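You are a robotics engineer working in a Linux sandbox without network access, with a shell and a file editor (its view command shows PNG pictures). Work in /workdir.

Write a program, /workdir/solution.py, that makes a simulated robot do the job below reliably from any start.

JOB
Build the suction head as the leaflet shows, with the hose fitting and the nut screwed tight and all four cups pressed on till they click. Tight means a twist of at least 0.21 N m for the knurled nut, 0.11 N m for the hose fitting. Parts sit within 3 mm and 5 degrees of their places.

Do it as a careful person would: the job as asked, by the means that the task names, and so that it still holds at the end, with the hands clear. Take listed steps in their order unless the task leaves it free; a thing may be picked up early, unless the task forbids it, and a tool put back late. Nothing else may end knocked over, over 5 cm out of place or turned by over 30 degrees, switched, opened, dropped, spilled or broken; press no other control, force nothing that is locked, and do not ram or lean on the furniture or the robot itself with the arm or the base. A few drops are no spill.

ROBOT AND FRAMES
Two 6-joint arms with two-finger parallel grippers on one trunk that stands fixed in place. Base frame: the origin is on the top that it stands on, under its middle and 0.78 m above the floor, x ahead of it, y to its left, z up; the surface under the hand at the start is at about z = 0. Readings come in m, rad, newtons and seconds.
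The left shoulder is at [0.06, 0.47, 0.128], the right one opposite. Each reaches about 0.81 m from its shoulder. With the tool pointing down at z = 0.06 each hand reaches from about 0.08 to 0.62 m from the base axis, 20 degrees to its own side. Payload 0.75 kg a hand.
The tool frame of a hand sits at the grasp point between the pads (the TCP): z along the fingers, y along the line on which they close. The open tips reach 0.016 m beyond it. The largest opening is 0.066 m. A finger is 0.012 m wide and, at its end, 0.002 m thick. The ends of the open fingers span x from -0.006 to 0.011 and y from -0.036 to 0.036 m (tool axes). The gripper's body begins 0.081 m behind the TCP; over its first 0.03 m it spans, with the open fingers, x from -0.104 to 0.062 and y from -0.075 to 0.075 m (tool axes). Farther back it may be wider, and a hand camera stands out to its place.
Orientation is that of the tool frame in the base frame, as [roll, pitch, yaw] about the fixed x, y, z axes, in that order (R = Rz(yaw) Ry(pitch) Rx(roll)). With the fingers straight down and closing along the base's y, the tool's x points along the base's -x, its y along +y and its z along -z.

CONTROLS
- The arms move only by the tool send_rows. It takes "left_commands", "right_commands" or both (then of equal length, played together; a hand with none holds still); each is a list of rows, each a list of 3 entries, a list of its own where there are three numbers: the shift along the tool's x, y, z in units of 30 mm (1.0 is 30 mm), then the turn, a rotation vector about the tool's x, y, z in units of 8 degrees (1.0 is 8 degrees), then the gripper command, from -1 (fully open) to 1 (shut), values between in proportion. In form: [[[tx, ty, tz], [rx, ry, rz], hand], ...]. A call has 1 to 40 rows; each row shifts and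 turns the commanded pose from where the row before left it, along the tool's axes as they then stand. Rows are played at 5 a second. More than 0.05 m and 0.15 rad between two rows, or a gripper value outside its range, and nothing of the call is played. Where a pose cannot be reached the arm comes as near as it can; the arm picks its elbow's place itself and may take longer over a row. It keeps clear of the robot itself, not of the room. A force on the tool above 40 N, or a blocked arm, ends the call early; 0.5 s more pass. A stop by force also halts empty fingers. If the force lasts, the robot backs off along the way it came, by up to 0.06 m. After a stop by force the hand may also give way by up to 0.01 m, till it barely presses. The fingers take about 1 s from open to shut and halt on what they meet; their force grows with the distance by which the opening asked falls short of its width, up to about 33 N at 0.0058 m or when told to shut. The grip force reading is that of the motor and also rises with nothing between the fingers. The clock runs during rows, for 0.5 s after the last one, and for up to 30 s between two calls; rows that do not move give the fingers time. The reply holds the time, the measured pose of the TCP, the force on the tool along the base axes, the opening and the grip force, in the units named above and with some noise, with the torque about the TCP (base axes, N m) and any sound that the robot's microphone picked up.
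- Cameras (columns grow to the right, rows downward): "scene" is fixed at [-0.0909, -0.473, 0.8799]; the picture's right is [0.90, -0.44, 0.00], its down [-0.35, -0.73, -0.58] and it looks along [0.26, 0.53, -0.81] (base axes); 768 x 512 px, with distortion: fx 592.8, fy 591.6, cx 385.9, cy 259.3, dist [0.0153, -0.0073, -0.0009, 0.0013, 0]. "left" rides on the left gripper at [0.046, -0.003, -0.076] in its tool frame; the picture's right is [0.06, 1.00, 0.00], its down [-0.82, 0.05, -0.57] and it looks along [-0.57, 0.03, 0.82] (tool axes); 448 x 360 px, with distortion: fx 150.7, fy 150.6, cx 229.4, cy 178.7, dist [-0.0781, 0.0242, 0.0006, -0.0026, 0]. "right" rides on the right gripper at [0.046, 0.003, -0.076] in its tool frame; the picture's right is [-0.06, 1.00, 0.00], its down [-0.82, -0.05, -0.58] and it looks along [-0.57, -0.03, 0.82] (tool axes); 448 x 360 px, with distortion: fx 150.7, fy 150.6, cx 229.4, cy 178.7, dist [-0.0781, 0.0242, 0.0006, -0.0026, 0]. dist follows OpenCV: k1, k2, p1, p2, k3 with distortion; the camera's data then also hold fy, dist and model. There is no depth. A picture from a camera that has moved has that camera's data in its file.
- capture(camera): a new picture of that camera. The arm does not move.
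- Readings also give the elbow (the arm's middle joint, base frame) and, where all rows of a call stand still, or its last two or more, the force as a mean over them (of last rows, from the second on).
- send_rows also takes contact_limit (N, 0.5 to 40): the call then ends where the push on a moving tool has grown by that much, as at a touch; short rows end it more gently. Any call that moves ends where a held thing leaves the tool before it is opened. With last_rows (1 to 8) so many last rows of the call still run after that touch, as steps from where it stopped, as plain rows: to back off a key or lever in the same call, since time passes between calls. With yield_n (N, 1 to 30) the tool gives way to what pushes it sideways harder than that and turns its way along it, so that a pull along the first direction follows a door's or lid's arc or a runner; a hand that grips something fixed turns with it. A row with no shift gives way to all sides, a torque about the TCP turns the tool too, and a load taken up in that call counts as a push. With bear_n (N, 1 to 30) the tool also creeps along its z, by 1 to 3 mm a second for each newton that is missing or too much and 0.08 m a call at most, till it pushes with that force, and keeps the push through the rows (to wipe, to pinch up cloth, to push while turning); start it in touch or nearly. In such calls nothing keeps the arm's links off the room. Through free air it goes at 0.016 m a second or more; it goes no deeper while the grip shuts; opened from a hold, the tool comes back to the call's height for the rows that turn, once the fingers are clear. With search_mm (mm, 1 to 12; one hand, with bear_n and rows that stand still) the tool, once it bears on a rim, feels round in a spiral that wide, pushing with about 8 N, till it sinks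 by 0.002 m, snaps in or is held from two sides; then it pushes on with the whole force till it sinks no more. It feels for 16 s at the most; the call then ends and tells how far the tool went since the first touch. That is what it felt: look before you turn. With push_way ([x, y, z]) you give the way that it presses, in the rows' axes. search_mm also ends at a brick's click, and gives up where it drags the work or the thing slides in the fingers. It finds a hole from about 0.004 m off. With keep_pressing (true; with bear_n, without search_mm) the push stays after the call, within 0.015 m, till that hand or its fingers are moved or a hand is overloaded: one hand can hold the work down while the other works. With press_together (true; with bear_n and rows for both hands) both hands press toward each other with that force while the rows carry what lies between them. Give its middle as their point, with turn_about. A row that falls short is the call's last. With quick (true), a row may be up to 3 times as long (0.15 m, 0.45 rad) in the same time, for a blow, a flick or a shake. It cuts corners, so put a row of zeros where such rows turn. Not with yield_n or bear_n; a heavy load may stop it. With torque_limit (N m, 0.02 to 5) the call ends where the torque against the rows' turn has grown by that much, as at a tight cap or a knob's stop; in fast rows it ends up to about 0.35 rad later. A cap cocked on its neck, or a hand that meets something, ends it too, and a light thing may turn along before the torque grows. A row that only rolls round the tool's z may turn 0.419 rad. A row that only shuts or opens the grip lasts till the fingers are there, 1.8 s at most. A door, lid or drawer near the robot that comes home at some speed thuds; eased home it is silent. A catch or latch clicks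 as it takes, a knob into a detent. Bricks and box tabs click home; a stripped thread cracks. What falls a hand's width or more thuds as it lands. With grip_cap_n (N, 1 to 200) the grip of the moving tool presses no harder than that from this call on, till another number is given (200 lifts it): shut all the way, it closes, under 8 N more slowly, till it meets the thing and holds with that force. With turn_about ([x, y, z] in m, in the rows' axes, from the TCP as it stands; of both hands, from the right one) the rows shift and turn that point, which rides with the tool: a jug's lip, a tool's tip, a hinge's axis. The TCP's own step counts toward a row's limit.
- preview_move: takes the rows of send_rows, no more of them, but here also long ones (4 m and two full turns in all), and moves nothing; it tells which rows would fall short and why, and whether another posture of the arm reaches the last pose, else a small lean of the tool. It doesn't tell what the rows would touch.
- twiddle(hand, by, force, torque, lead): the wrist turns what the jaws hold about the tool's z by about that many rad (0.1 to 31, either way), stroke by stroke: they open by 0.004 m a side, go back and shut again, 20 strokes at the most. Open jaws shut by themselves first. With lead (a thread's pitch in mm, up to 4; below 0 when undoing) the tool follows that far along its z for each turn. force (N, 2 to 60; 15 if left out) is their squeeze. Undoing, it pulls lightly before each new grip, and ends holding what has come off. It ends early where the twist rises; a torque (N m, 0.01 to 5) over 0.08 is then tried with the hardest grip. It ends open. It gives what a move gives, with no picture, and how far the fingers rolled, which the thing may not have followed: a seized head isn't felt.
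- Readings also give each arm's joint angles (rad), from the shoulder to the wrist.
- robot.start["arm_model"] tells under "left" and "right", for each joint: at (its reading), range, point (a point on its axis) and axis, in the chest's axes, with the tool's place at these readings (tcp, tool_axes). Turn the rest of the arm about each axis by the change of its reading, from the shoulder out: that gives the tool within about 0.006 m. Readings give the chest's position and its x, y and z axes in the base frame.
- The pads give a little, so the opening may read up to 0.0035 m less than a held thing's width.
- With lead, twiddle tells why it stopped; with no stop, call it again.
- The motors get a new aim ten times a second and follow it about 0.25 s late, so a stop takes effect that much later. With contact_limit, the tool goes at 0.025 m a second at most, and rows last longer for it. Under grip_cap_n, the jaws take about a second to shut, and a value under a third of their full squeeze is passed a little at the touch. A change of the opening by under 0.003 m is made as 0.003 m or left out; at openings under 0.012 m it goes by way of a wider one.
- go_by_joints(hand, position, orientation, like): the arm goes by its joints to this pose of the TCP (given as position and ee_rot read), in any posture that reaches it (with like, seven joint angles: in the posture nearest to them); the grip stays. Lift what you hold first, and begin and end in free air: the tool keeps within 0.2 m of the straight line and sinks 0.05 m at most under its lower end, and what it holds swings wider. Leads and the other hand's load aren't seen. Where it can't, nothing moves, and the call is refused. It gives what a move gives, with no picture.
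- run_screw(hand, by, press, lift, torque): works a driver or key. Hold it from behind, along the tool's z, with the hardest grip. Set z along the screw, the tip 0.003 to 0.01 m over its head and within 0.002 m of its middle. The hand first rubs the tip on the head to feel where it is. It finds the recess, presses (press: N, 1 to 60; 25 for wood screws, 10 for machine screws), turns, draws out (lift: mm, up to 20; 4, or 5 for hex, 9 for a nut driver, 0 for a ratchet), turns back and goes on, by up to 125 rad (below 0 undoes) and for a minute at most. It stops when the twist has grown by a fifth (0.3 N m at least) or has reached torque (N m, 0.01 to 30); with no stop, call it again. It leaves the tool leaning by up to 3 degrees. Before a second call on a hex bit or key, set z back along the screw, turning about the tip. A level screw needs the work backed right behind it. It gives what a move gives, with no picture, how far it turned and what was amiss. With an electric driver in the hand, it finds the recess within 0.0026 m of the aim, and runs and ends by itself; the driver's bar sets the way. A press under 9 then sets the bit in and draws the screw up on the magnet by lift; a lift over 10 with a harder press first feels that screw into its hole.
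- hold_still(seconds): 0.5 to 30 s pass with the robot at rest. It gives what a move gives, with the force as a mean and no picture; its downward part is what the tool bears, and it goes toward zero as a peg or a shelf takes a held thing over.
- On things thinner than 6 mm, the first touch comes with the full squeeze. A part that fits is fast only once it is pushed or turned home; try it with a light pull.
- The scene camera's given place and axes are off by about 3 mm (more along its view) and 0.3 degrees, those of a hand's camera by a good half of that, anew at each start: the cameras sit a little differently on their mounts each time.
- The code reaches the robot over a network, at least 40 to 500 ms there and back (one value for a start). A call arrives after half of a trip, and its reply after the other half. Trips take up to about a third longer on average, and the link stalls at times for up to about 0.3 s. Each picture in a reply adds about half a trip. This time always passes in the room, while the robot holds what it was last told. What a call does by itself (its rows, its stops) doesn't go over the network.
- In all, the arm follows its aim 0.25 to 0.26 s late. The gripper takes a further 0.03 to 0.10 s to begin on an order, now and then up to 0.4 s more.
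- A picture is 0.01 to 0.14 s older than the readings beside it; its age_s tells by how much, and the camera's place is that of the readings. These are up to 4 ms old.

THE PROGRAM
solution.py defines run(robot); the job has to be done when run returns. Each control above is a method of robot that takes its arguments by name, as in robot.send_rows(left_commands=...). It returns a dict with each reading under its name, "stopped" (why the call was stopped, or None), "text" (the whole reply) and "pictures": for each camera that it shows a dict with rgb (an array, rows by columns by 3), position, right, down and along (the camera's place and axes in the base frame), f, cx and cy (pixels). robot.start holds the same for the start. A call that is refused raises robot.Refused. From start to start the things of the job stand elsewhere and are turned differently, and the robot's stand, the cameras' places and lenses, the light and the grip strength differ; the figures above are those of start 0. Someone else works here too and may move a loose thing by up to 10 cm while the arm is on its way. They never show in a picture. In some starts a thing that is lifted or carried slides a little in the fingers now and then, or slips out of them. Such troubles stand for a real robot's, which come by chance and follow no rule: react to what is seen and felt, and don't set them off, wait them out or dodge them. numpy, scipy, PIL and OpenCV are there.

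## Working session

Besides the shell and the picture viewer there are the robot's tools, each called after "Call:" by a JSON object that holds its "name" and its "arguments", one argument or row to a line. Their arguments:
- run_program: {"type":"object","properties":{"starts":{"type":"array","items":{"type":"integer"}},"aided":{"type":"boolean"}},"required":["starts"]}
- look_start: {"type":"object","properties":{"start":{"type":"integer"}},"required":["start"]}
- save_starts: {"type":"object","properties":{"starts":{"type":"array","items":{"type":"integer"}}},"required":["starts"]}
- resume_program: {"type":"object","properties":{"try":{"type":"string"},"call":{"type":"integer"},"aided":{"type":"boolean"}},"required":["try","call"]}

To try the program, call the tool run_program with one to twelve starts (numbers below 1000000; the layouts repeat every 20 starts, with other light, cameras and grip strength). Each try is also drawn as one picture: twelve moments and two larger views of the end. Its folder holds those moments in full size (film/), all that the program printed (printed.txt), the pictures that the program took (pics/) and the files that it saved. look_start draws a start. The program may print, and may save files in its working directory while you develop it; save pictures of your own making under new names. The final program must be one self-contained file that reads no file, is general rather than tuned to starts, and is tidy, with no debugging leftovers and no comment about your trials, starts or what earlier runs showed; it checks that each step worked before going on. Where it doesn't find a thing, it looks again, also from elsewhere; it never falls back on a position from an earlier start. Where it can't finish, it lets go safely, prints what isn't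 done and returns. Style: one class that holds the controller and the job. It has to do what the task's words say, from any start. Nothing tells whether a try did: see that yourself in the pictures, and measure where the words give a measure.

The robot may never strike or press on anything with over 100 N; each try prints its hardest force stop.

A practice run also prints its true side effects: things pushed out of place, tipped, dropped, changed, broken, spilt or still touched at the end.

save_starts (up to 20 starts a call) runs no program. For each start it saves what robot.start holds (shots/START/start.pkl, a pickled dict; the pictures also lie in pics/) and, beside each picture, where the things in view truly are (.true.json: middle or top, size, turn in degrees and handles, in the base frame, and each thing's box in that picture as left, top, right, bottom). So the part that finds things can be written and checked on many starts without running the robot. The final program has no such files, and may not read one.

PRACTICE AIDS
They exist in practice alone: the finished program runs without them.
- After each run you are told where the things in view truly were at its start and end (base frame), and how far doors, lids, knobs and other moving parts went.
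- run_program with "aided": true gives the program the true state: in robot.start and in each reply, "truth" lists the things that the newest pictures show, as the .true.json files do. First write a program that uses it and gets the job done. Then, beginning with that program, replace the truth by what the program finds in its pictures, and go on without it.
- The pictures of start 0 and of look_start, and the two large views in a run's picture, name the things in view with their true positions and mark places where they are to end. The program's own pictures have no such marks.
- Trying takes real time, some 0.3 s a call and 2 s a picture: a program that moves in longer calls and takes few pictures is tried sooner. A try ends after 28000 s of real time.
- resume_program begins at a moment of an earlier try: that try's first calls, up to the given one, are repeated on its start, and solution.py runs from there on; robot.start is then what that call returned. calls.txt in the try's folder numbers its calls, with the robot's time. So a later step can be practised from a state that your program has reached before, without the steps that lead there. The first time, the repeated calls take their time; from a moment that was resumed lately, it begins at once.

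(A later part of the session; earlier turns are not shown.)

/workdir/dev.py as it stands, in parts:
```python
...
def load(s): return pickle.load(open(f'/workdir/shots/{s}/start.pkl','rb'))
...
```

View /workdir/v/a.png

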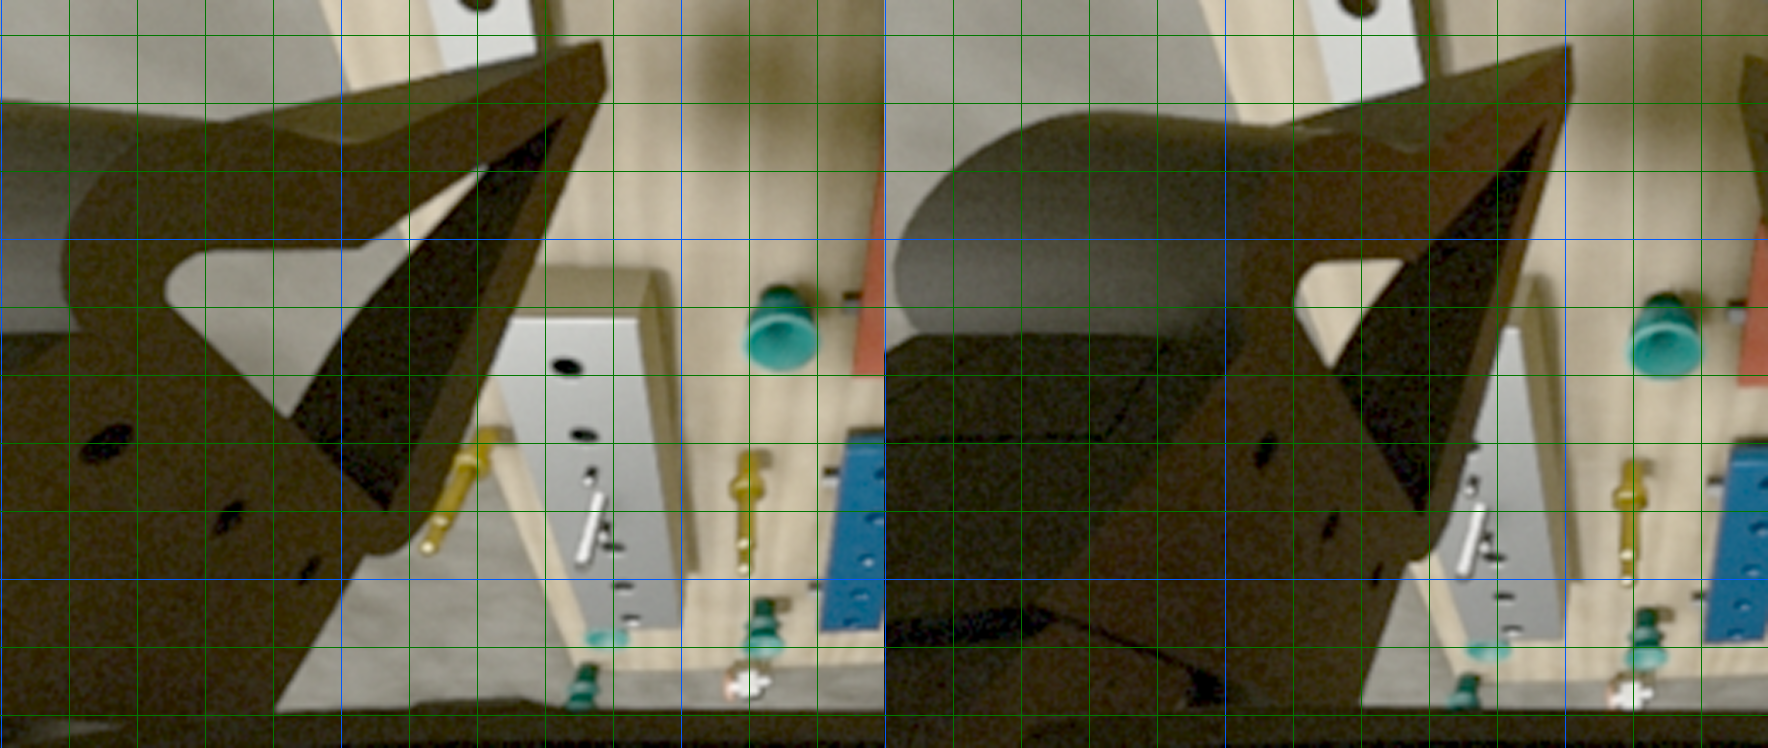

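```bash
cd /workdir && ls -la && cat ef.py && cat kin.py && cat dev.py
```

```text
total 4224
drwxr-xr-x  8 agent agent    4096 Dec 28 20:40 .
drwxr-xr-x 22 root  root     4096 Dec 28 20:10 ..
drwxr-xr-x  2 agent agent    4096 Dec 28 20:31 __pycache__
-rw-r--r--  1 agent agent    1192 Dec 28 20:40 c1.py
-rw-r--r--  1 agent agent    1526 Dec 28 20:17 dev.py
-rw-r--r--  1 agent agent    4107 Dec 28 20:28 ef.py
-rw-r--r--  1 agent agent     917 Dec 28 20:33 f1.py
-rw-r--r--  1 agent agent     677 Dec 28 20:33 f2.py
-rw-r--r--  1 agent agent 4186310 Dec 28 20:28 k1.pkl
-rw-r--r--  1 agent agent    2250 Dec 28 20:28 k1.py
-rw-r--r--  1 agent agent   44776 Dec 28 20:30 k2.pkl
-rw-r--r--  1 agent agent    2495 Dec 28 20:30 k2.py
-rw-r--r--  1 agent agent    2826 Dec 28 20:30 k3.py
-rw-r--r--  1 agent agent    1047 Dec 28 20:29 kin.py
-rw-r--r--  1 agent agent    1438 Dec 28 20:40 m1.py
-rw-r--r--  1 agent agent     484 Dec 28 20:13 mont.py
drwxr-xr-x  2 agent agent    4096 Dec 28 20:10 pics
drwxr-xr-x 12 agent agent    4096 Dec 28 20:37 runs
drwxr-xr-x 22 agent agent    4096 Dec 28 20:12 shots
-rw-r--r--  1 agent agent    1703 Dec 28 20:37 solution.py
drwxr-xr-x  3 agent agent    4096 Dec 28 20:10 start0
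drwxr-xr-x  2 agent agent    4096 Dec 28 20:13 v
from dev import *
def rot(v): return Rot.from_rotvec(v).as_matrix()
def Tm(R=np.eye(3),p=(0,0,0)):
    T=np.eye(4);T[:3,:3]=R;T[:3,3]=p;return T
def camT(p):
    R=np.array([p['right'],p['down'],p['along']]).T; u,_,vt=np.linalg.svd(R); return Tm(u@vt,p['position'])
def pc(p,c):
    z=np.maximum(c[...,2],1e-3); x=c[...,0]/z; y=c[...,1]/z; k1,k2,p1,p2,k3=p['dist']; r2=x*x+y*y
    g=1+r2*(k1+r2*(k2+r2*k3))
    return np.stack([p['f']*(x*g+2*p1*x*y+p2*(r2+2*x*x))+p['cx'],p['fy']*(y*g+p1*(r2+2*y*y)+2*p2*x*y)+p['cy']],-1)
def line(a,b,step=0.004):
    a=np.array(a,float);b=np.array(b,float);n=max(1,int(np.linalg.norm(b-a)/step));t=(np.arange(n)+.5)/n
    return np.c_[a+t[:,None]*(b-a),np.tile((b-a)/np.linalg.norm(b-a),(n,1))]
def box(x0,x1,y0,y1,z,step=0.004):
    c=[(x0,y0,z),(x1,y0,z),(x1,y1,z),(x0,y1,z)]
    return np.vstack([line(c[i],c[(i+1)%4],step) for i in range(4)])
def circ(x,y,z,r,n=12):
    a=np.arange(n)*2*np.pi/n
    return np.c_[x+r*np.cos(a),y+r*np.sin(a),np.full(n,z),-np.sin(a),np.cos(a),0*a]
def xf(T,E): return np.c_[E[:,:3]@T[:3,:3].T+T[:3,3],E[:,3:6]@T[:3,:3].T]
def feat(rgb):
    f=np.sqrt(rgb.astype(np.float32)/255+0.01)
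    return f
def normals(p,T,E):
    c=(E[:,:3]-T[:3,3])@T[:3,:3]; u=pc(p,c); t=pc(p,c+1e-4*E[:,3:6]@T[:3,:3])-u
    t/=np.linalg.norm(t,axis=1,keepdims=True)+1e-12
    return c,u,np.c_[-t[:,1],t[:,0]]
def inside(u,mask):
    h,w=mask.shape; i=np.round(u).astype(int); ok=(i[...,0]>=0)&(i[...,0]<w)&(i[...,1]>=0)&(i[...,1]<h)
    return ok&mask[np.clip(i[...,1],0,h-1),np.clip(i[...,0],0,w-1)]
def respmaps(F,blur):
    G=cv2.GaussianBlur(F,(0,0),0.8); gx=cv2.Sobel(G,-1,1,0)/8; gy=cv2.Sobel(G,-1,0,1)/8
    a=(gx*gx).sum(2);b=(gx*gy).sum(2);c=(gy*gy).sum(2); m=a+c
    out=[]
    for k in range(8):
        t=k*np.pi/8; e=a*np.cos(t)**2+2*b*np.cos(t)*np.sin(t)+c*np.sin(t)**2
        out.append((e/(m+1e-9))**4*m/(m+0.025**2))
    return [np.array([cv2.GaussianBlur(o,(0,0),s) for o in out]) for s in blur]
def coarse(p,T,E,mask,sr=0.04,sp=0.006,n=1500):
    F=feat(p['rgb']); M=respmaps(F,(4,2.5,1.5,1)); rng=np.random.default_rng(0)
    c,u,nn=normals(p,T,E); ok=inside(u,mask)&(c[:,2]>0.02); c=c[ok][::2]; k=(np.round(np.arctan2(nn[ok,1],nn[ok,0])/(np.pi/8)).astype(int)%8)[::2]
    s0=np.r_[[sr]*3,[sp]*3]; mu=np.zeros(6); C=np.diag(s0**2); h,w=mask.shape
    for m in (0,0,1,1,2,2,3):
        X=rng.multivariate_normal(mu,C,n); R=Rot.from_rotvec(X[:,:3]).as_matrix()
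        uu=pc(p,np.einsum('npi,nij->npj',c[None]-X[:,None,3:],R)); i=np.round(uu).astype(int)
        sc=(M[m][k[None],np.clip(i[...,1],0,h-1),np.clip(i[...,0],0,w-1)]*inside(uu,mask)).mean(1)-0.002*((X/s0)**2).sum(1)
        b=np.argsort(-sc)[:40]; mu=X[b[:10]].mean(0); C=np.cov(X[b].T)*1.2+np.diag((s0*.02)**2); n=600
    return T@Tm(rot(mu[:3]),mu[3:])
def search(F,u,n,L):
    s=np.arange(-L-1,L+1.01,0.5,dtype=np.float32); t=np.c_[n[:,1],-n[:,0]]
    pr=0
    for o in (-1,0,1):
        q=(u[:,None]+s[None,:,None]*n[:,None]+o*t[:,None]).astype(np.float32); pr=pr+cv2.remap(F,q[...,0],q[...,1],cv2.INTER_CUBIC,borderMode=cv2.BORDER_REPLICATE)/3
    g=np.linalg.norm(pr[:,2:]-pr[:,:-2],axis=2); s=s[1:-1]
    pk=(g[:,1:-1]>=g[:,:-2])&(g[:,1:-1]>g[:,2:]); sc=pk*g[:,1:-1]/(g[:,1:-1]+0.04)*np.exp(-.5*(s[1:-1]/L)**2)
    j=sc.argmax(1)+1; r=np.arange(len(u)); a,b,c=g[r,j-1],g[r,j],g[r,j+1]
    d=s[j]+0.25*(a-c)/np.minimum(a-2*b+c,-1e-9)
    return d,np.where(sc.max(1)>0,b,0)
def fine(p,T,E,mask,Ls=(4,3,2,2,1.5,1.5),img=None):
    F=p['rgb'].astype(np.float32)/255
    for L in Ls:
        c,u,n=normals(p,T,E); ok=inside(u,mask)&(c[:,2]>0.02); c,u,n=c[ok],u[ok],n[ok]
        d,g=search(F,u,n,L); w0=np.clip((g-0.012)/0.04,0,1); d=np.where(w0>0,d,0)
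        J=np.zeros((len(u),6))
        for k in range(6):
            x=np.zeros(6);x[k]=1e-5; J[:,k]=((pc(p,(c-x[3:])@rot(x[:3]))-u)*n).sum(1)/1e-5
        x=np.zeros(6)
        for it in range(5):
            r=d-J@x; w=w0/(1+(r/(L/4))**2)**2; H=J.T@(w[:,None]*J)
            x=np.linalg.solve(H+np.diag([1e2]*3+[1e4]*3),J.T@(w*d))
        T=T@Tm(rot(x[:3]),x[3:])
    return T,dict(ok=ok,u=u,n=n,r=r,w=w,H=H,w0=w0,J=J)
from ef import *
class Kin:
    def __init__(s,m):
        i=[0,1,3,4,5,6]; s.i=i; s.at=np.array(m['at'])[i]; s.pt=np.array(m['point'])[i]+[0,0,.128]; s.ax=np.array(m['axis'])[i]; s.ax/=np.linalg.norm(s.ax,axis=1)[:,None]
        u,_,vt=np.linalg.svd(np.array(m['tool_axes']).T); s.T0=Tm(u@vt,np.array(m['tcp'])+[0,0,.128])
    def fk(s,q,full=False):
        T=np.eye(4); A=[];P=[]
        for k in range(6):
            A.append(T[:3,:3]@s.ax[k]); P.append(T[:3,:3]@s.pt[k]+T[:3,3])
            R=rot(s.ax[k]*(q[k]-s.at[k])); T=T@Tm(R,s.pt[k]-R@s.pt[k])
        T=T@s.T0
        if full: A=np.array(A);P=np.array(P); return T,np.c_[A,np.cross(A,T[:3,3]-P)].T,A,P
        return T
    def ik(s,T,q):
        q=np.array(q,float)
        for _ in range(20):
            F,J,_,_=s.fk(q,True); q+=np.linalg.solve(J.T@J+1e-8*np.eye(6),J.T@err(T,F))
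        return q
def err(T,F): return np.r_[Rot.from_matrix(T[:3,:3]@F[:3,:3].T).as_rotvec(),T[:3,3]-F[:3,3]]
def pose(r,h): return Tm(Rot.from_euler('xyz',r[h+'_ee_rot']).as_matrix(),r[h+'_position'])
import numpy as np, cv2, pickle, json
from scipy.spatial.transform import Rotation as Rot
def load(s): return pickle.load(open(f'/workdir/shots/{s}/start.pkl','rb'))
def truth(s):
    T=[]
    for c in ('scene','left','right'):
        for t in json.load(open(f'/workdir/shots/{s}/pics/000_{c}.true.json'))['things']:
            if not any(u['name']==t['name'] and u['centre']==t['centre'] for u in T): T.append(t)
    return T
def proj(p,P):
    R=np.array([p['right'],p['down'],p['along']]); c=(np.asarray(P)-p['position'])@R.T
    x=c[...,0]/c[...,2]; y=c[...,1]/c[...,2]; k1,k2,p1,p2,k3=p['dist']; r2=x*x+y*y
    g=1+r2*(k1+r2*(k2+r2*k3))
    return np.stack([p['f']*(x*g+2*p1*x*y+p2*(r2+2*x*x))+p['cx'],p['fy']*(y*g+p1*(r2+2*y*y)+2*p2*x*y)+p['cy']],-1)
def rect(p,o,ex,ey,ur,vr,res):
    u=np.arange(ur[0],ur[1],res); v=np.arange(vr[0],vr[1],res)
    P=np.asarray(o)+u[None,:,None]*np.asarray(ex)+v[:,None,None]*np.asarray(ey)
    m=proj(p,P).astype(np.float32)
    return cv2.remap(p['rgb'],m[...,0],m[...,1],cv2.INTER_CUBIC)
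def save(f,im): cv2.imwrite(f,np.ascontiguousarray(im[...,::-1]) if im.ndim==3 else im)
def grid(ims,cols):
    h=max(i.shape[0] for i in ims); w=max(i.shape[1] for i in ims); rows=-(-len(ims)//cols)
    M=np.zeros((h*rows,w*cols,3),np.uint8)
    for k,i in enumerate(ims):
        if i.ndim==2: i=np.repeat(i[...,None],3,2)
        M[k//cols*h:k//cols*h+i.shape[0],k%cols*w:k%cols*w+i.shape[1]]=i
    return M
def big(im,s): return cv2.resize(im,None,fx=s,fy=s,interpolation=cv2.INTER_CUBIC)
```

View /workdir/start0/pics/000_scene.png

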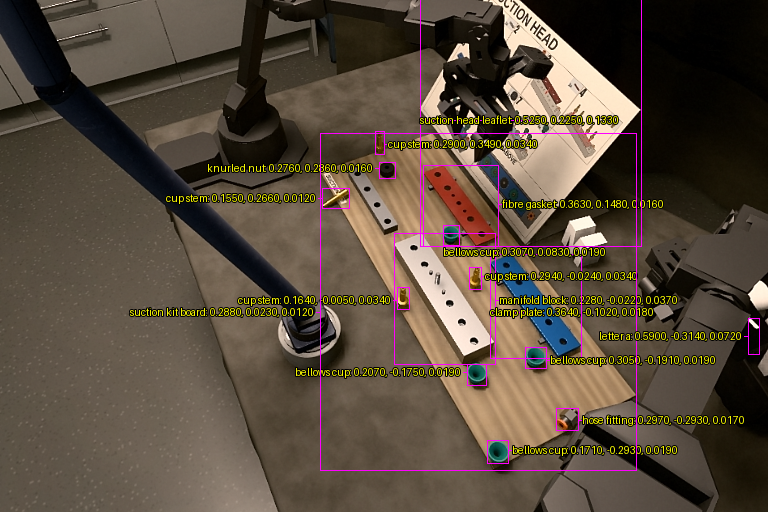

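```bash
cd /workdir && cat k1.py k3.py m1.py solution.py; ls v runs; cat shots/0/pics/000_scene.true.json | head -c 3000
```

```text
from ef import *
import sys
st,log,sc=pickle.load(open('runs/005_start0/log.pkl','rb'))
Rz=lambda d:rot([0,0,np.radians(d)])
def model(bd,G,P,B,H=0.032):
    parts={}
    parts['board']=xf(Tm(p=bd),box(-.13,.13,-.33,.33,0.006,.008))
    parts['rack']=xf(Tm(p=bd+[-.07,.21,0]),np.vstack([box(-.014,.014,-.083,.083,.023)]))
    parts['rackh']=xf(Tm(p=bd+[-.07,.21,0]),np.vstack([circ(0,y,.023,.0065) for y in (-.0675,-.0225,.0225,.0675)]))
    parts['g']=xf(G,box(-.102,.102,-.023,.023,.017))
    parts['gh']=xf(G,np.vstack([circ(x,0,.017,.0065) for x in (-.084,-.044,.044,.084)]))
    parts['p']=xf(P,box(-.102,.102,-.022,.022,.022))
    parts['ph']=xf(P,np.vstack([circ(x,0,.022,.006) for x in (-.084,-.044,.044,.084)]))
    parts['b']=xf(B,box(-.123,.123,-.028,.028,.006+H))
    parts['bh']=xf(B,np.vstack([circ(x-.015,0,.006+H,.0065) for x in (-.084,-.044,.044,.084,.122)]))
    return parts
parts=model(np.array([.288,.023,0]),Tm(Rz(-90),[.363,.148,0]),Tm(Rz(-90),[.3635,-.102,0]),Tm(Rz(-90),[.228,-.022,0]))
E=np.vstack(list(parts.values()))
masks={}
for h in ('left','right'):
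    m=np.max([l[4]['rgb'].max(2) for l in log if l[0]==h],0); sd=np.std([l[4]['rgb'].mean(2) for l in log if l[0]==h],0)
    mk=(m>110)&(sd>14); mk[200:]&=cv2.erode((m[200:]>150).astype(np.uint8),np.ones((9,9)))>0; mk[170:,:110]=0; mk[170:,350:]=0
    masks[h]=cv2.erode(mk.astype(np.uint8),np.ones((7,7)),borderValue=0)>0
if __name__=='__main__':
  ims=[];out=[]
  for i,(h,cp,cR,r,p) in enumerate(log):
    T0=camT(p)
    try:
        T=coarse(p,T0,E,masks[h]); T,inf=fine(p,T,E,masks[h])
    except Exception as e: print(i,e); out.append(None); continue
    d=Rot.from_matrix(T[:3,:3]@T0[:3,:3].T).as_rotvec(); q=(inf['w']>.3).mean()
    Tt=Tm(Rot.from_euler('xyz',r[h+'_ee_rot']).as_matrix(),r[h+'_position']); Tt2=T@np.linalg.inv(T0)@Tt
    print(i,h,np.degrees(d).round(1),((Tt2-Tt)[:3,3]*1000).round(1),len(inf['w']),round(q,2),np.round(r[h+'_joint angles'],2)) if i%3==0 else 0
    out.append((T,inf))
    im=big(p['rgb'],2).copy()
    for u,w in zip(inf['u'],inf['w']): cv2.circle(im,tuple(np.round(u*2+.5).astype(int)),1,(0,255,0) if w>.3 else (255,0,255),-1)
    ims.append(im[:480])
  pickle.dump(out,open('k1.pkl','wb'))
  save('v/a.png',grid(ims[:6],2))
from kin import *
np.set_printoptions(precision=2,suppress=True,linewidth=170)
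st,log,sc=pickle.load(open('runs/005_start0/log.pkl','rb')); out=pickle.load(open('k2.pkl','rb'))
MASS=[(1,.79,(0.02,0.2)),(2,.32,(0.0596,0.40)),(3,.41,(0.0596,.55)),(4,.115,(0.0596,.645)),(5,.65,(0.05,.74))]
def grav(K,q):
    T=np.eye(4);Ts=[]
    for k in range(6):
        R=rot(K.ax[k]*(q[k]-K.at[k])); T=T@Tm(R,K.pt[k]-R@K.pt[k]); Ts.append(T)
    return Ts
for h in ('left','right'):
    K=Kin(st['arm_model'][h]); X=np.linalg.inv(pose(st,h))@camT(st['pictures'][h]); rows=[]; qp=None
    Z=grav(K,np.zeros(6)); sh=K.pt[1]
    for (hh,cp,cR,r,p),(T,H) in zip(log,out):
        if hh!=h: continue
        T0=camT(p); q=K.ik(T0@np.linalg.inv(X),np.array(r[h+'_joint angles'])[K.i]); F,J,A,P=K.fk(q,True); Ts=grav(K,q)
        tau=np.zeros(6)
        for j,m,(a,b) in MASS:
            c=(Ts[j]@np.linalg.inv(Z[j])@np.r_[sh+[a,0,b],1])[:3]
            for k in range(j+1): tau[k]+=A[k]@np.cross(c-P[k],[0,0,-9.81*m])
        R=T0[:3,:3]; Jc=np.r_[R.T@A.T,R.T@np.cross(A,T0[:3,3]-P).T]
        D=np.linalg.inv(T0)@T; e=np.r_[Rot.from_matrix(D[:3,:3]).as_rotvec(),D[:3,3]]
        d=np.sign(q-qp) if qp is not None else np.zeros(6); qp=q
        C=np.linalg.inv(H)*0.3**2+np.diag([3e-4]*3+[1e-4]*3)**2
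        rows.append((Jc,e,np.linalg.cholesky(np.linalg.inv(C)).T,tau,d,q,R,F))
    def fit(name,feat,show=True):
        A=np.array([feat(*r) for r in rows]); e=np.array([r[1] for r in rows]); L=np.array([r[2] for r in rows]); w=np.ones(len(rows))
        for it in range(8):
            AA=(w[:,None,None]*(L@A)).reshape(-1,A.shape[2]); bb=(w[:,None]*(L@e[...,None])[...,0]).ravel()
            x=np.linalg.solve(AA.T@AA+np.eye(A.shape[2])/0.03**2,AA.T@bb); res=e-A@x; n=np.linalg.norm((L@res[...,None])[...,0],axis=1); w=1/np.sqrt(1+(n/np.median(n)/1.5)**4)
        tc=np.array([np.r_[r[6]@z[:3],r[6]@z[3:]+np.cross(r[6]@z[:3],r[7][:3,3]-(r[7]@X)[:3,3])] for r,z in zip(rows,res)])
        print(h,name,'chi',np.median(n).round(2),'mad',np.median(np.abs(tc),0)*1480); 
        if show: print('    ',x*1000)
        return tc
    fit('none',lambda J,e,L,t,d,q,R,F:np.zeros((6,1)),0)
    fit('off',lambda J,e,L,t,d,q,R,F:J)
    fit('off+cam',lambda J,e,L,t,d,q,R,F:np.c_[J,np.eye(6)])
    fit('off+cam+grav',lambda J,e,L,t,d,q,R,F:np.c_[J,np.eye(6),(J*t)[:,1:5]])
    fit('off+cam+grav+dir',lambda J,e,L,t,d,q,R,F:np.c_[J,np.eye(6),(J*t)[:,1:5],J*d])
    fit('off+cam+grav+sg',lambda J,e,L,t,d,q,R,F:np.c_[J,np.eye(6),(J*t)[:,1:5],(J*np.tanh(t/.03))[:,3:6]])
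    tc=fit('off+cam+grav+sg+dir',lambda J,e,L,t,d,q,R,F:np.c_[J,np.eye(6),(J*t)[:,1:5],(J*np.tanh(t/.03))[:,3:6],J*d])
    tc=fit('off+cam+grav+gain',lambda J,e,L,t,d,q,R,F:np.c_[J,np.eye(6),(J*t)[:,1:5],J*q])
    print(np.mean([r[3] for r in rows],0),np.std([r[3] for r in rows],0))
from k1 import *
from kin import *
st,pics=pickle.load(open('runs/008_start0/log.pkl','rb'))
P=[p for p in pics if p[0]=='p']; ims=[]
def side(i,h,c,ax,hr=(-.008,.064)):
    p=dict(P[i][2]); T=coarse(p,camT(p),E,masks[h],.02,.004); T,inf=fine(p,T,E,masks[h])
    p['position']=T[:3,3]; p['right'],p['down'],p['along']=T[:3,:3].T
    ax=np.array(ax,float); e=np.cross(ax,np.array(c)-T[:3,3]); e/=np.linalg.norm(e); v=np.array(c)+ax*.02-T[:3,3]
    print(i,'angle',np.degrees(np.arccos(abs(v@ax)/np.linalg.norm(v))).round(),np.linalg.norm(v).round(3))
    im=(255*(rect(p,c,e,-ax,(-.022,.022),(-hr[1],-hr[0]),.0001)/255)**.7).astype(np.uint8)
    for z in range(-5,64,5): cv2.line(im,(0,int((hr[1]*1e4-z*10))),(440,int((hr[1]*1e4-z*10))),(0,0,255) if z%10==0 else (90,90,90))
    for x in range(-20,21,5): cv2.line(im,(220+x*10,0),(220+x*10,720),(0,0,255) if x%10==0 else (90,90,90))
    ims.append(im)
for i in (8,9):
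    a=np.array([np.sin(np.radians(109))*np.cos(np.radians(178)),np.sin(np.radians(109))*np.sin(np.radians(178)),np.cos(np.radians(109))]); side(i,'left',np.array([.155,.266,.012])-a*.028,a)
side(3,'left',[.29,.349,.006],[0,0,1]); side(7,'left',[.276,.286,.006],[0,0,1])
a=np.array([-.96,-.275,0])
side(14,'right',np.array([.297,-.293,.017])-a*.0165,a);side(20,'right',np.array([.297,-.293,.017])-a*.0165,a)
side(23,'right',[.171,-.293,.006],[0,0,1]);side(25,'right',[.171,-.293,.006],[0,0,1])
save('v/a.png',grid(ims,4))
import sys; sys.path.insert(0,'/workdir')
from kin import *
exec(open('/workdir/runs/006_start0/solution.py').read().split('def run')[0])
def run(robot):
    L=A(robot,'left'); R=A(robot,'right'); pics=[]
    def cap(a,tag,cam=None):
        if any('reach' in k for k in a.last): print('short',len(pics))
        pics.append((tag,a.last,robot.capture(camera=cam or a.h)['pictures'][cam or a.h]))
    Y=lambda yaw,t=0: rot([0,0,np.radians(yaw)])@DOWN@rot([0,-np.radians(t),0])
    # fingers against the board
    for a,y in ((L,.2),(R,-.2)):
        a.go(Tm(Y(-90*np.sign(y),-10),[.30,y,.16])); a.go(Tm(Y(-90*np.sign(y),-10),[.30,y,.085]))
        for g in (-1,-.5,0,.5,1,-1):
            a.g=g; a.rows([a.T]*3); cap(a,'f')
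        a.go(Tm(Y(-90*np.sign(y),0),[.30,y*1.5,.2]))
    # side views of the parts
    for a,c,yaws in ((L,(.29,.349,.05),(-40,-10)),(L,(.276,.286,.03),(-30,-60)),(L,(.155,.266,.02),(-90,-60,-110)),(R,(.297,-.293,.02),(10,40,70,100)),(R,(.171,-.293,.02),(40,70))):
        for yaw in yaws:
            for t,back,up in ((0,-.04,.045),(40,.015,.04)):
                f=np.array([np.cos(np.radians(yaw)),np.sin(np.radians(yaw)),0]); p=np.array(c)-back*f*0+[0,0,up]+(f*.04 if t==0 else f*.0)
                a.go(Tm(Y(yaw,t),p+[0,0,.03])); a.go(Tm(Y(yaw,t),p)); cap(a,'p'); a.go(Tm(Y(yaw,t),p+[0,0,.03]))
        a.go(Tm(a.T[:3,:3],a.T[:3,3]+[0,0,.06]))
    # one hand seen by the other
    R.go(Tm(Y(90,0),[.25,-.2,.2])); R.go(Tm(Y(90,0),[.25,-.03,.17])); L.go(Tm(Y(-90,0),[.25,.3,.2])); L.go(Tm(Y(-90,50),[.25,.13,.2]))
    for yaw in (90,0):
        R.go(Tm(Y(yaw,0),[.25,-.03,.17])); cap(R,'g','left'); cap(R,'g','scene')
    pickle.dump((robot.start,pics),open('log.pkl','wb'))
runs:
002_start12
003_start0
004_start0
005_start0
006_start0
006_start1
006_start2
006_start3
007_start0
008_start0

v:
a.png
b.png
m0.png
m1.png
m2.png
m3.png
{"time_s": 0.0, "things": [{"name": "manifold block", "centre": [0.228, -0.022, 0.037], "size": [0.246, 0.056, 0.061], "yaw": -90.0, "tilt": 0, "foot_top_z": [0.006, 0.067], "box": [394, 233, 495, 364]}, {"name": "fibre gasket", "centre": [0.363, 0.148, 0.016], "size": [0.204, 0.046, 0.003], "yaw": -90.0, "tilt": 0, "foot_top_z": [0.014, 0.017], "box": [423, 165, 498, 246]}, {"name": "clamp plate", "centre": [0.364, -0.102, 0.018], "size": [0.204, 0.044, 0.008], "yaw": -90.0, "tilt": 0, "foot_top_z": [0.014, 0.022], "box": [490, 254, 581, 358]}, {"name": "cup stem", "centre": [0.155, 0.266, 0.012], "size": [0.019, 0.019, 0.056], "yaw": -152.0, "tilt":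 109, "foot_top_z": [-0.007, 0.032], "box": [322, 188, 349, 208]}, {"name": "cup stem", "centre": [0.29, 0.349, 0.034], "size": [0.019, 0.019, 0.056], "yaw": -143.0, "tilt": 0, "foot_top_z": [0.006, 0.062], "box": [375, 131, 384, 154]}, {"name": "cup stem", "centre": [0.164, -0.005, 0.034], "size": [0.019, 0.019, 0.056], "yaw": -14.0, "tilt": 0, "foot_top_z": [0.006, 0.062], "box": [397, 287, 409, 309]}, {"name": "cup stem", "centre": [0.294, -0.024, 0.034], "size": [0.019, 0.019, 0.056], "yaw": -139.0, "tilt": 0, "foot_top_z": [0.006, 0.062], "box": [469, 267, 481, 289]}, {"name": "bellows cup", "centre": [0.307, 0.083, 0.019], "size": [0.03, 0.03, 0.026], "yaw": 64.0, "tilt": 0, "foot_top_z": [0.006, 0.032], "box": [443, 225, 459, 245]}, {"name": "bellows cup", "centre": [0.171, -0.293, 0.019], "size": [0.03, 0.03, 0.026], "yaw": 78.0, "tilt": 0, "foot_top_z": [0.006, 0.032], "box": [487, 440, 508, 463]}, {"name": "bellows cup", "centre": [0.305, -0.191, 0.019], "size": [0.03, 0.03, 0.026], "yaw": -17.0, "tilt": 0, "foot_top_z": [0.006, 0.032], "box": [525, 347, 546, 368]}, {"name": "bellows cup", "centre": [0.207, -0.175, 0.019], "size": [0.03, 0.03, 0.026], "yaw": 96.0, "tilt": 0, "foot_top_z": [0.006, 0.032], "box": [467, 364, 486, 385]}, {"name": "knurled nut", "centre": [0.276, 0.286, 0.016], "size": [0.03, 0.029, 0.02], "yaw": -76.0, "tilt": 0, "foot_top_z": [0.006, 0.026], "box": [379, 162, 395, 178]}, {"name": "hose fitting", "centre": [0.297, -0.293, 0.017], "size": [0.022, 0.025, 0.033], "yaw": -164.0, "tilt": 90, "foot_top_z": [0.006, 0.028], "box": [556, 408, 578, 430]}, {"name": "suction kit board", "centre": [0.288, 0.023, 0.012], "size": [0.66, 0.26, 0.023], "yaw": -90.0, "tilt": 0, "foot_top_z": [0.0, 0.023], "box": [320, 133, 636, 470]}, {"name": "letter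 a", "centre": [0.59, -0.314, 0.072], "size": [0.064, 0.04, 0.06], "yaw": -11.0, "tilt": 0, "foot_top_z": [0.042, 0.102], "box": [748, 318, 759, 354]}, {"name": "suction head leaflet", "centre": [0.525, 0.225, 0.133], "size": [0.42, 0.193, 0.265], "yaw": -90.0, "tilt": 0, "foot_top_z": [0.0, 0.265], "box": [420, -1, 641, 246]}]}
```

```bash
cd /workdir && cat runs/006_start0/solution.py; python3 -c "
from dev import *
st=load(0); print(st['arm_model']); print(st.keys()); print(st['text'][:1500])
"; ls runs/002_start12 runs/004_start0 runs/004_start0/pics | head -50
```

```text
import sys; sys.path.insert(0,'/workdir')
from kin import *
np.set_printoptions(precision=1,suppress=True,linewidth=170)
DOWN=np.diag([-1.,1,-1])
class A:
    def __init__(s,robot,h):
        s.r=robot;s.h=h;s.K=Kin(robot.start['arm_model'][h]);s.T=s.K.T0.copy();s.g=-1;s.log=[];s.q=s.K.at.copy();s.last=robot.start
    def rows(s,Ts,**k):
        rows=[]
        for T in Ts:
            D=np.linalg.inv(s.T)@T; rows.append([list(D[:3,3]/.03),list(np.degrees(Rot.from_matrix(D[:3,:3]).as_rotvec())/8),s.g]); s.T=T
        r=s.r.send_rows(**{s.h+'_commands':rows},**k); s.note(r,Ts); return r
    def note(s,r,Ts):
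        s.last=r; s.q=s.K.ik(pose(r,s.h),np.array(r[s.h+'_joint angles'])[s.K.i]); s.log.append((Ts,r,s.q))
    def go(s,T,wait=1,step=.03,**k):
        e=err(T,s.T); n=int(max(np.linalg.norm(e[3:])/step,np.linalg.norm(e[:3])/.13))+1
        return s.rows([Tm(rot(e[:3]*i/n)@s.T[:3,:3],s.T[:3,3]+e[3:]*i/n) for i in range(1,n+1)]+[T]*wait,**k)
def run(robot):
    rng=np.random.default_rng(1); a=A(robot,'right'); h='right'
    T=Tm(DOWN,[.25,-.1,.13]); a.go(T); q0=a.K.ik(T,a.q); qc=q0.copy()
    for i in range(60):
        qc=q0+rng.normal(size=6)*(0.012 if i%3 else 0.025)
        a.rows([a.K.fk(qc)]*(1 if i<30 else 3))
        if i%10==9:
            for k in range(3): a.note(robot.hold_still(seconds=1.0*2**k),[])
    n=len(a.log)
    for k in range(3):
        T=Tm(DOWN,[.25+.02*k,-.25,.13]); r=robot.go_by_joints(hand=h,position=list(T[:3,3]),orientation=[np.pi,0,np.pi]); a.T=T; a.note(r,[T])
        print('gbj',r['clock'],err(pose(r,h),T)*1000,[k for k in r if k not in robot.start])
        r=a.rows([T]*5); print('  still',r['clock'],err(pose(r,h),T)*1000)
    pickle.dump((robot.start['arm_model'],a.log[:n]),open('log.pkl','wb'))
{'left': {'at': [0.91909, 0.34941, 0.0, 1.09642, 0.00087, 1.71339, 0.91298], 'range': [[-3.05433, 3.05433], [-1.81514, 1.22173], [0.0, 0.0], [0.03491, 3.10669], [-3.05433, 3.05433], [-1.8326, 2.19911], [-3.05433, 3.05433]], 'point': [[0.06, 0.47, -0.048], [0.06, 0.47, 0.0], [0.06, 0.47, 0.0], [0.1562, 0.3438, 0.2615], [0.2766, 0.1861, 0.2864], [0.3368, 0.1072, 0.2989], [0.3356, 0.1086, 0.1942]], 'axis': [[0.0, 0.0, -1.0], [0.7951, 0.6065, 0.0], [0.0, 0.0, 0.0], [0.7951, 0.6065, 0.0], [-0.6018, 0.7889, -0.1246], [0.7952, 0.6064, -0.0009], [0.0114, -0.0134, 0.9998]], 'slides': [False, False, False, False, False, False, False], 'tcp': [0.3345, 0.1099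, 0.0992], 'tool_axes': [[-0.9999, 0.0055, 0.0107], [0.0056, 0.9999, 0.0134], [-0.0106, 0.0134, -0.9999]]}, 'right': {'at': [0.47456, 0.01763, 0.0, 1.54968, 0.00017, 1.59034, 0.47141], 'range': [[-3.05433, 3.05433], [-1.81514, 1.22173], [0.0, 0.0], [0.03491, 3.10669], [-3.05433, 3.05433], [-1.8326, 2.19911], [-3.05433, 3.05433]], 'point': [[0.06, -0.47, -0.048], [0.06, -0.47, 0.0], [0.06, -0.47, 0.0], [0.1177, -0.4404, 0.2989], [0.2956, -0.349, 0.2996], [0.3845, -0.3033, 0.3], [0.383, -0.3041, 0.1953]], 'axis': [[0.0, 0.0, 1.0], [-0.4569, 0.8895, 0.0], [0.0, 0.0, 0.0], [-0.4569, 0.8895, 0.0], [0.8895, 0.4569, 0.0035], [-0.4569, 0.8895, 0.0001], [-0.0144, -0.0072, -0.9999]], 'slides': [False, False, False, False, False, False, False], 'tcp': [0.3817, -0.3047, 0.1003], 'tool_axes': [[-0.9999, -0.0022, 0.0136], [-0.0023, 1.0, -0.0072], [-0.0136, -0.0072, -0.9999]]}}
dict_keys(['stopped', 'text', 'clock', 'left_position', 'left_ee_rot', 'left_force', 'left_ft_torque', 'left_finger_gap', 'left_finger_force', 'left_joint angles', 'left_elbow', 'right_position', 'right_ee_rot', 'right_force', 'right_ft_torque', 'right_finger_gap', 'right_finger_force', 'right_joint angles', 'right_elbow', 'chest position', 'chest axes', 'pictures', 'arm_model'])
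clock: 0.0
left_position: [0.3345, 0.1097, 0.2271]
left_ee_rot: [3.127, -0.01, 3.136]
left_force: [-0.2, 0.0, -0.8]
left_ft_torque: [-0.01, -0.05, -0.01]
left_finger_gap: 0.066
left_finger_force: 0.1
left_joint angles: [0.92, 0.349, 0.0, 1.096, 0.002, 1.714, 0.913]
left_elbow: [0.1561, 0.3442, 0.3902]
right_position: [0.3817, -0.3048, 0.2284]
right_ee_rot: [-3.135, -0.014, -3.14]
right_force: [-0.3, -0.1, -0.5]
right_ft_torque: [0.01, -0.05, -0.01]
right_finger_gap: 0.066
right_finger_force: 0.1
right_joint angles: [0.475, 0.017, 0.0, 1.55, 0.0, 1.59, 0.471]
right_elbow: [0.1178, -0.4401, 0.427]
chest position: [-0.0002, -0.0001, 0.1279]
chest axes: [[1.0, -0.0002, 0.0], [0.0002, 1.0, 0.0], [0.0, 0.0, 1.0]]
runs/002_start12:
pics

runs/004_start0:
calls.txt
film
film.png
pics
printed.txt
solution.py

runs/004_start0/pics:
000_left.json
000_left.png
000_right.json
000_right.png
000_scene.json
000_scene.png
002_right.json
002_right.png
047_right.json
047_right.png
049_right.json
049_right.png
051_right.json
051_right.png
052_scene.json
052_scene.png
```

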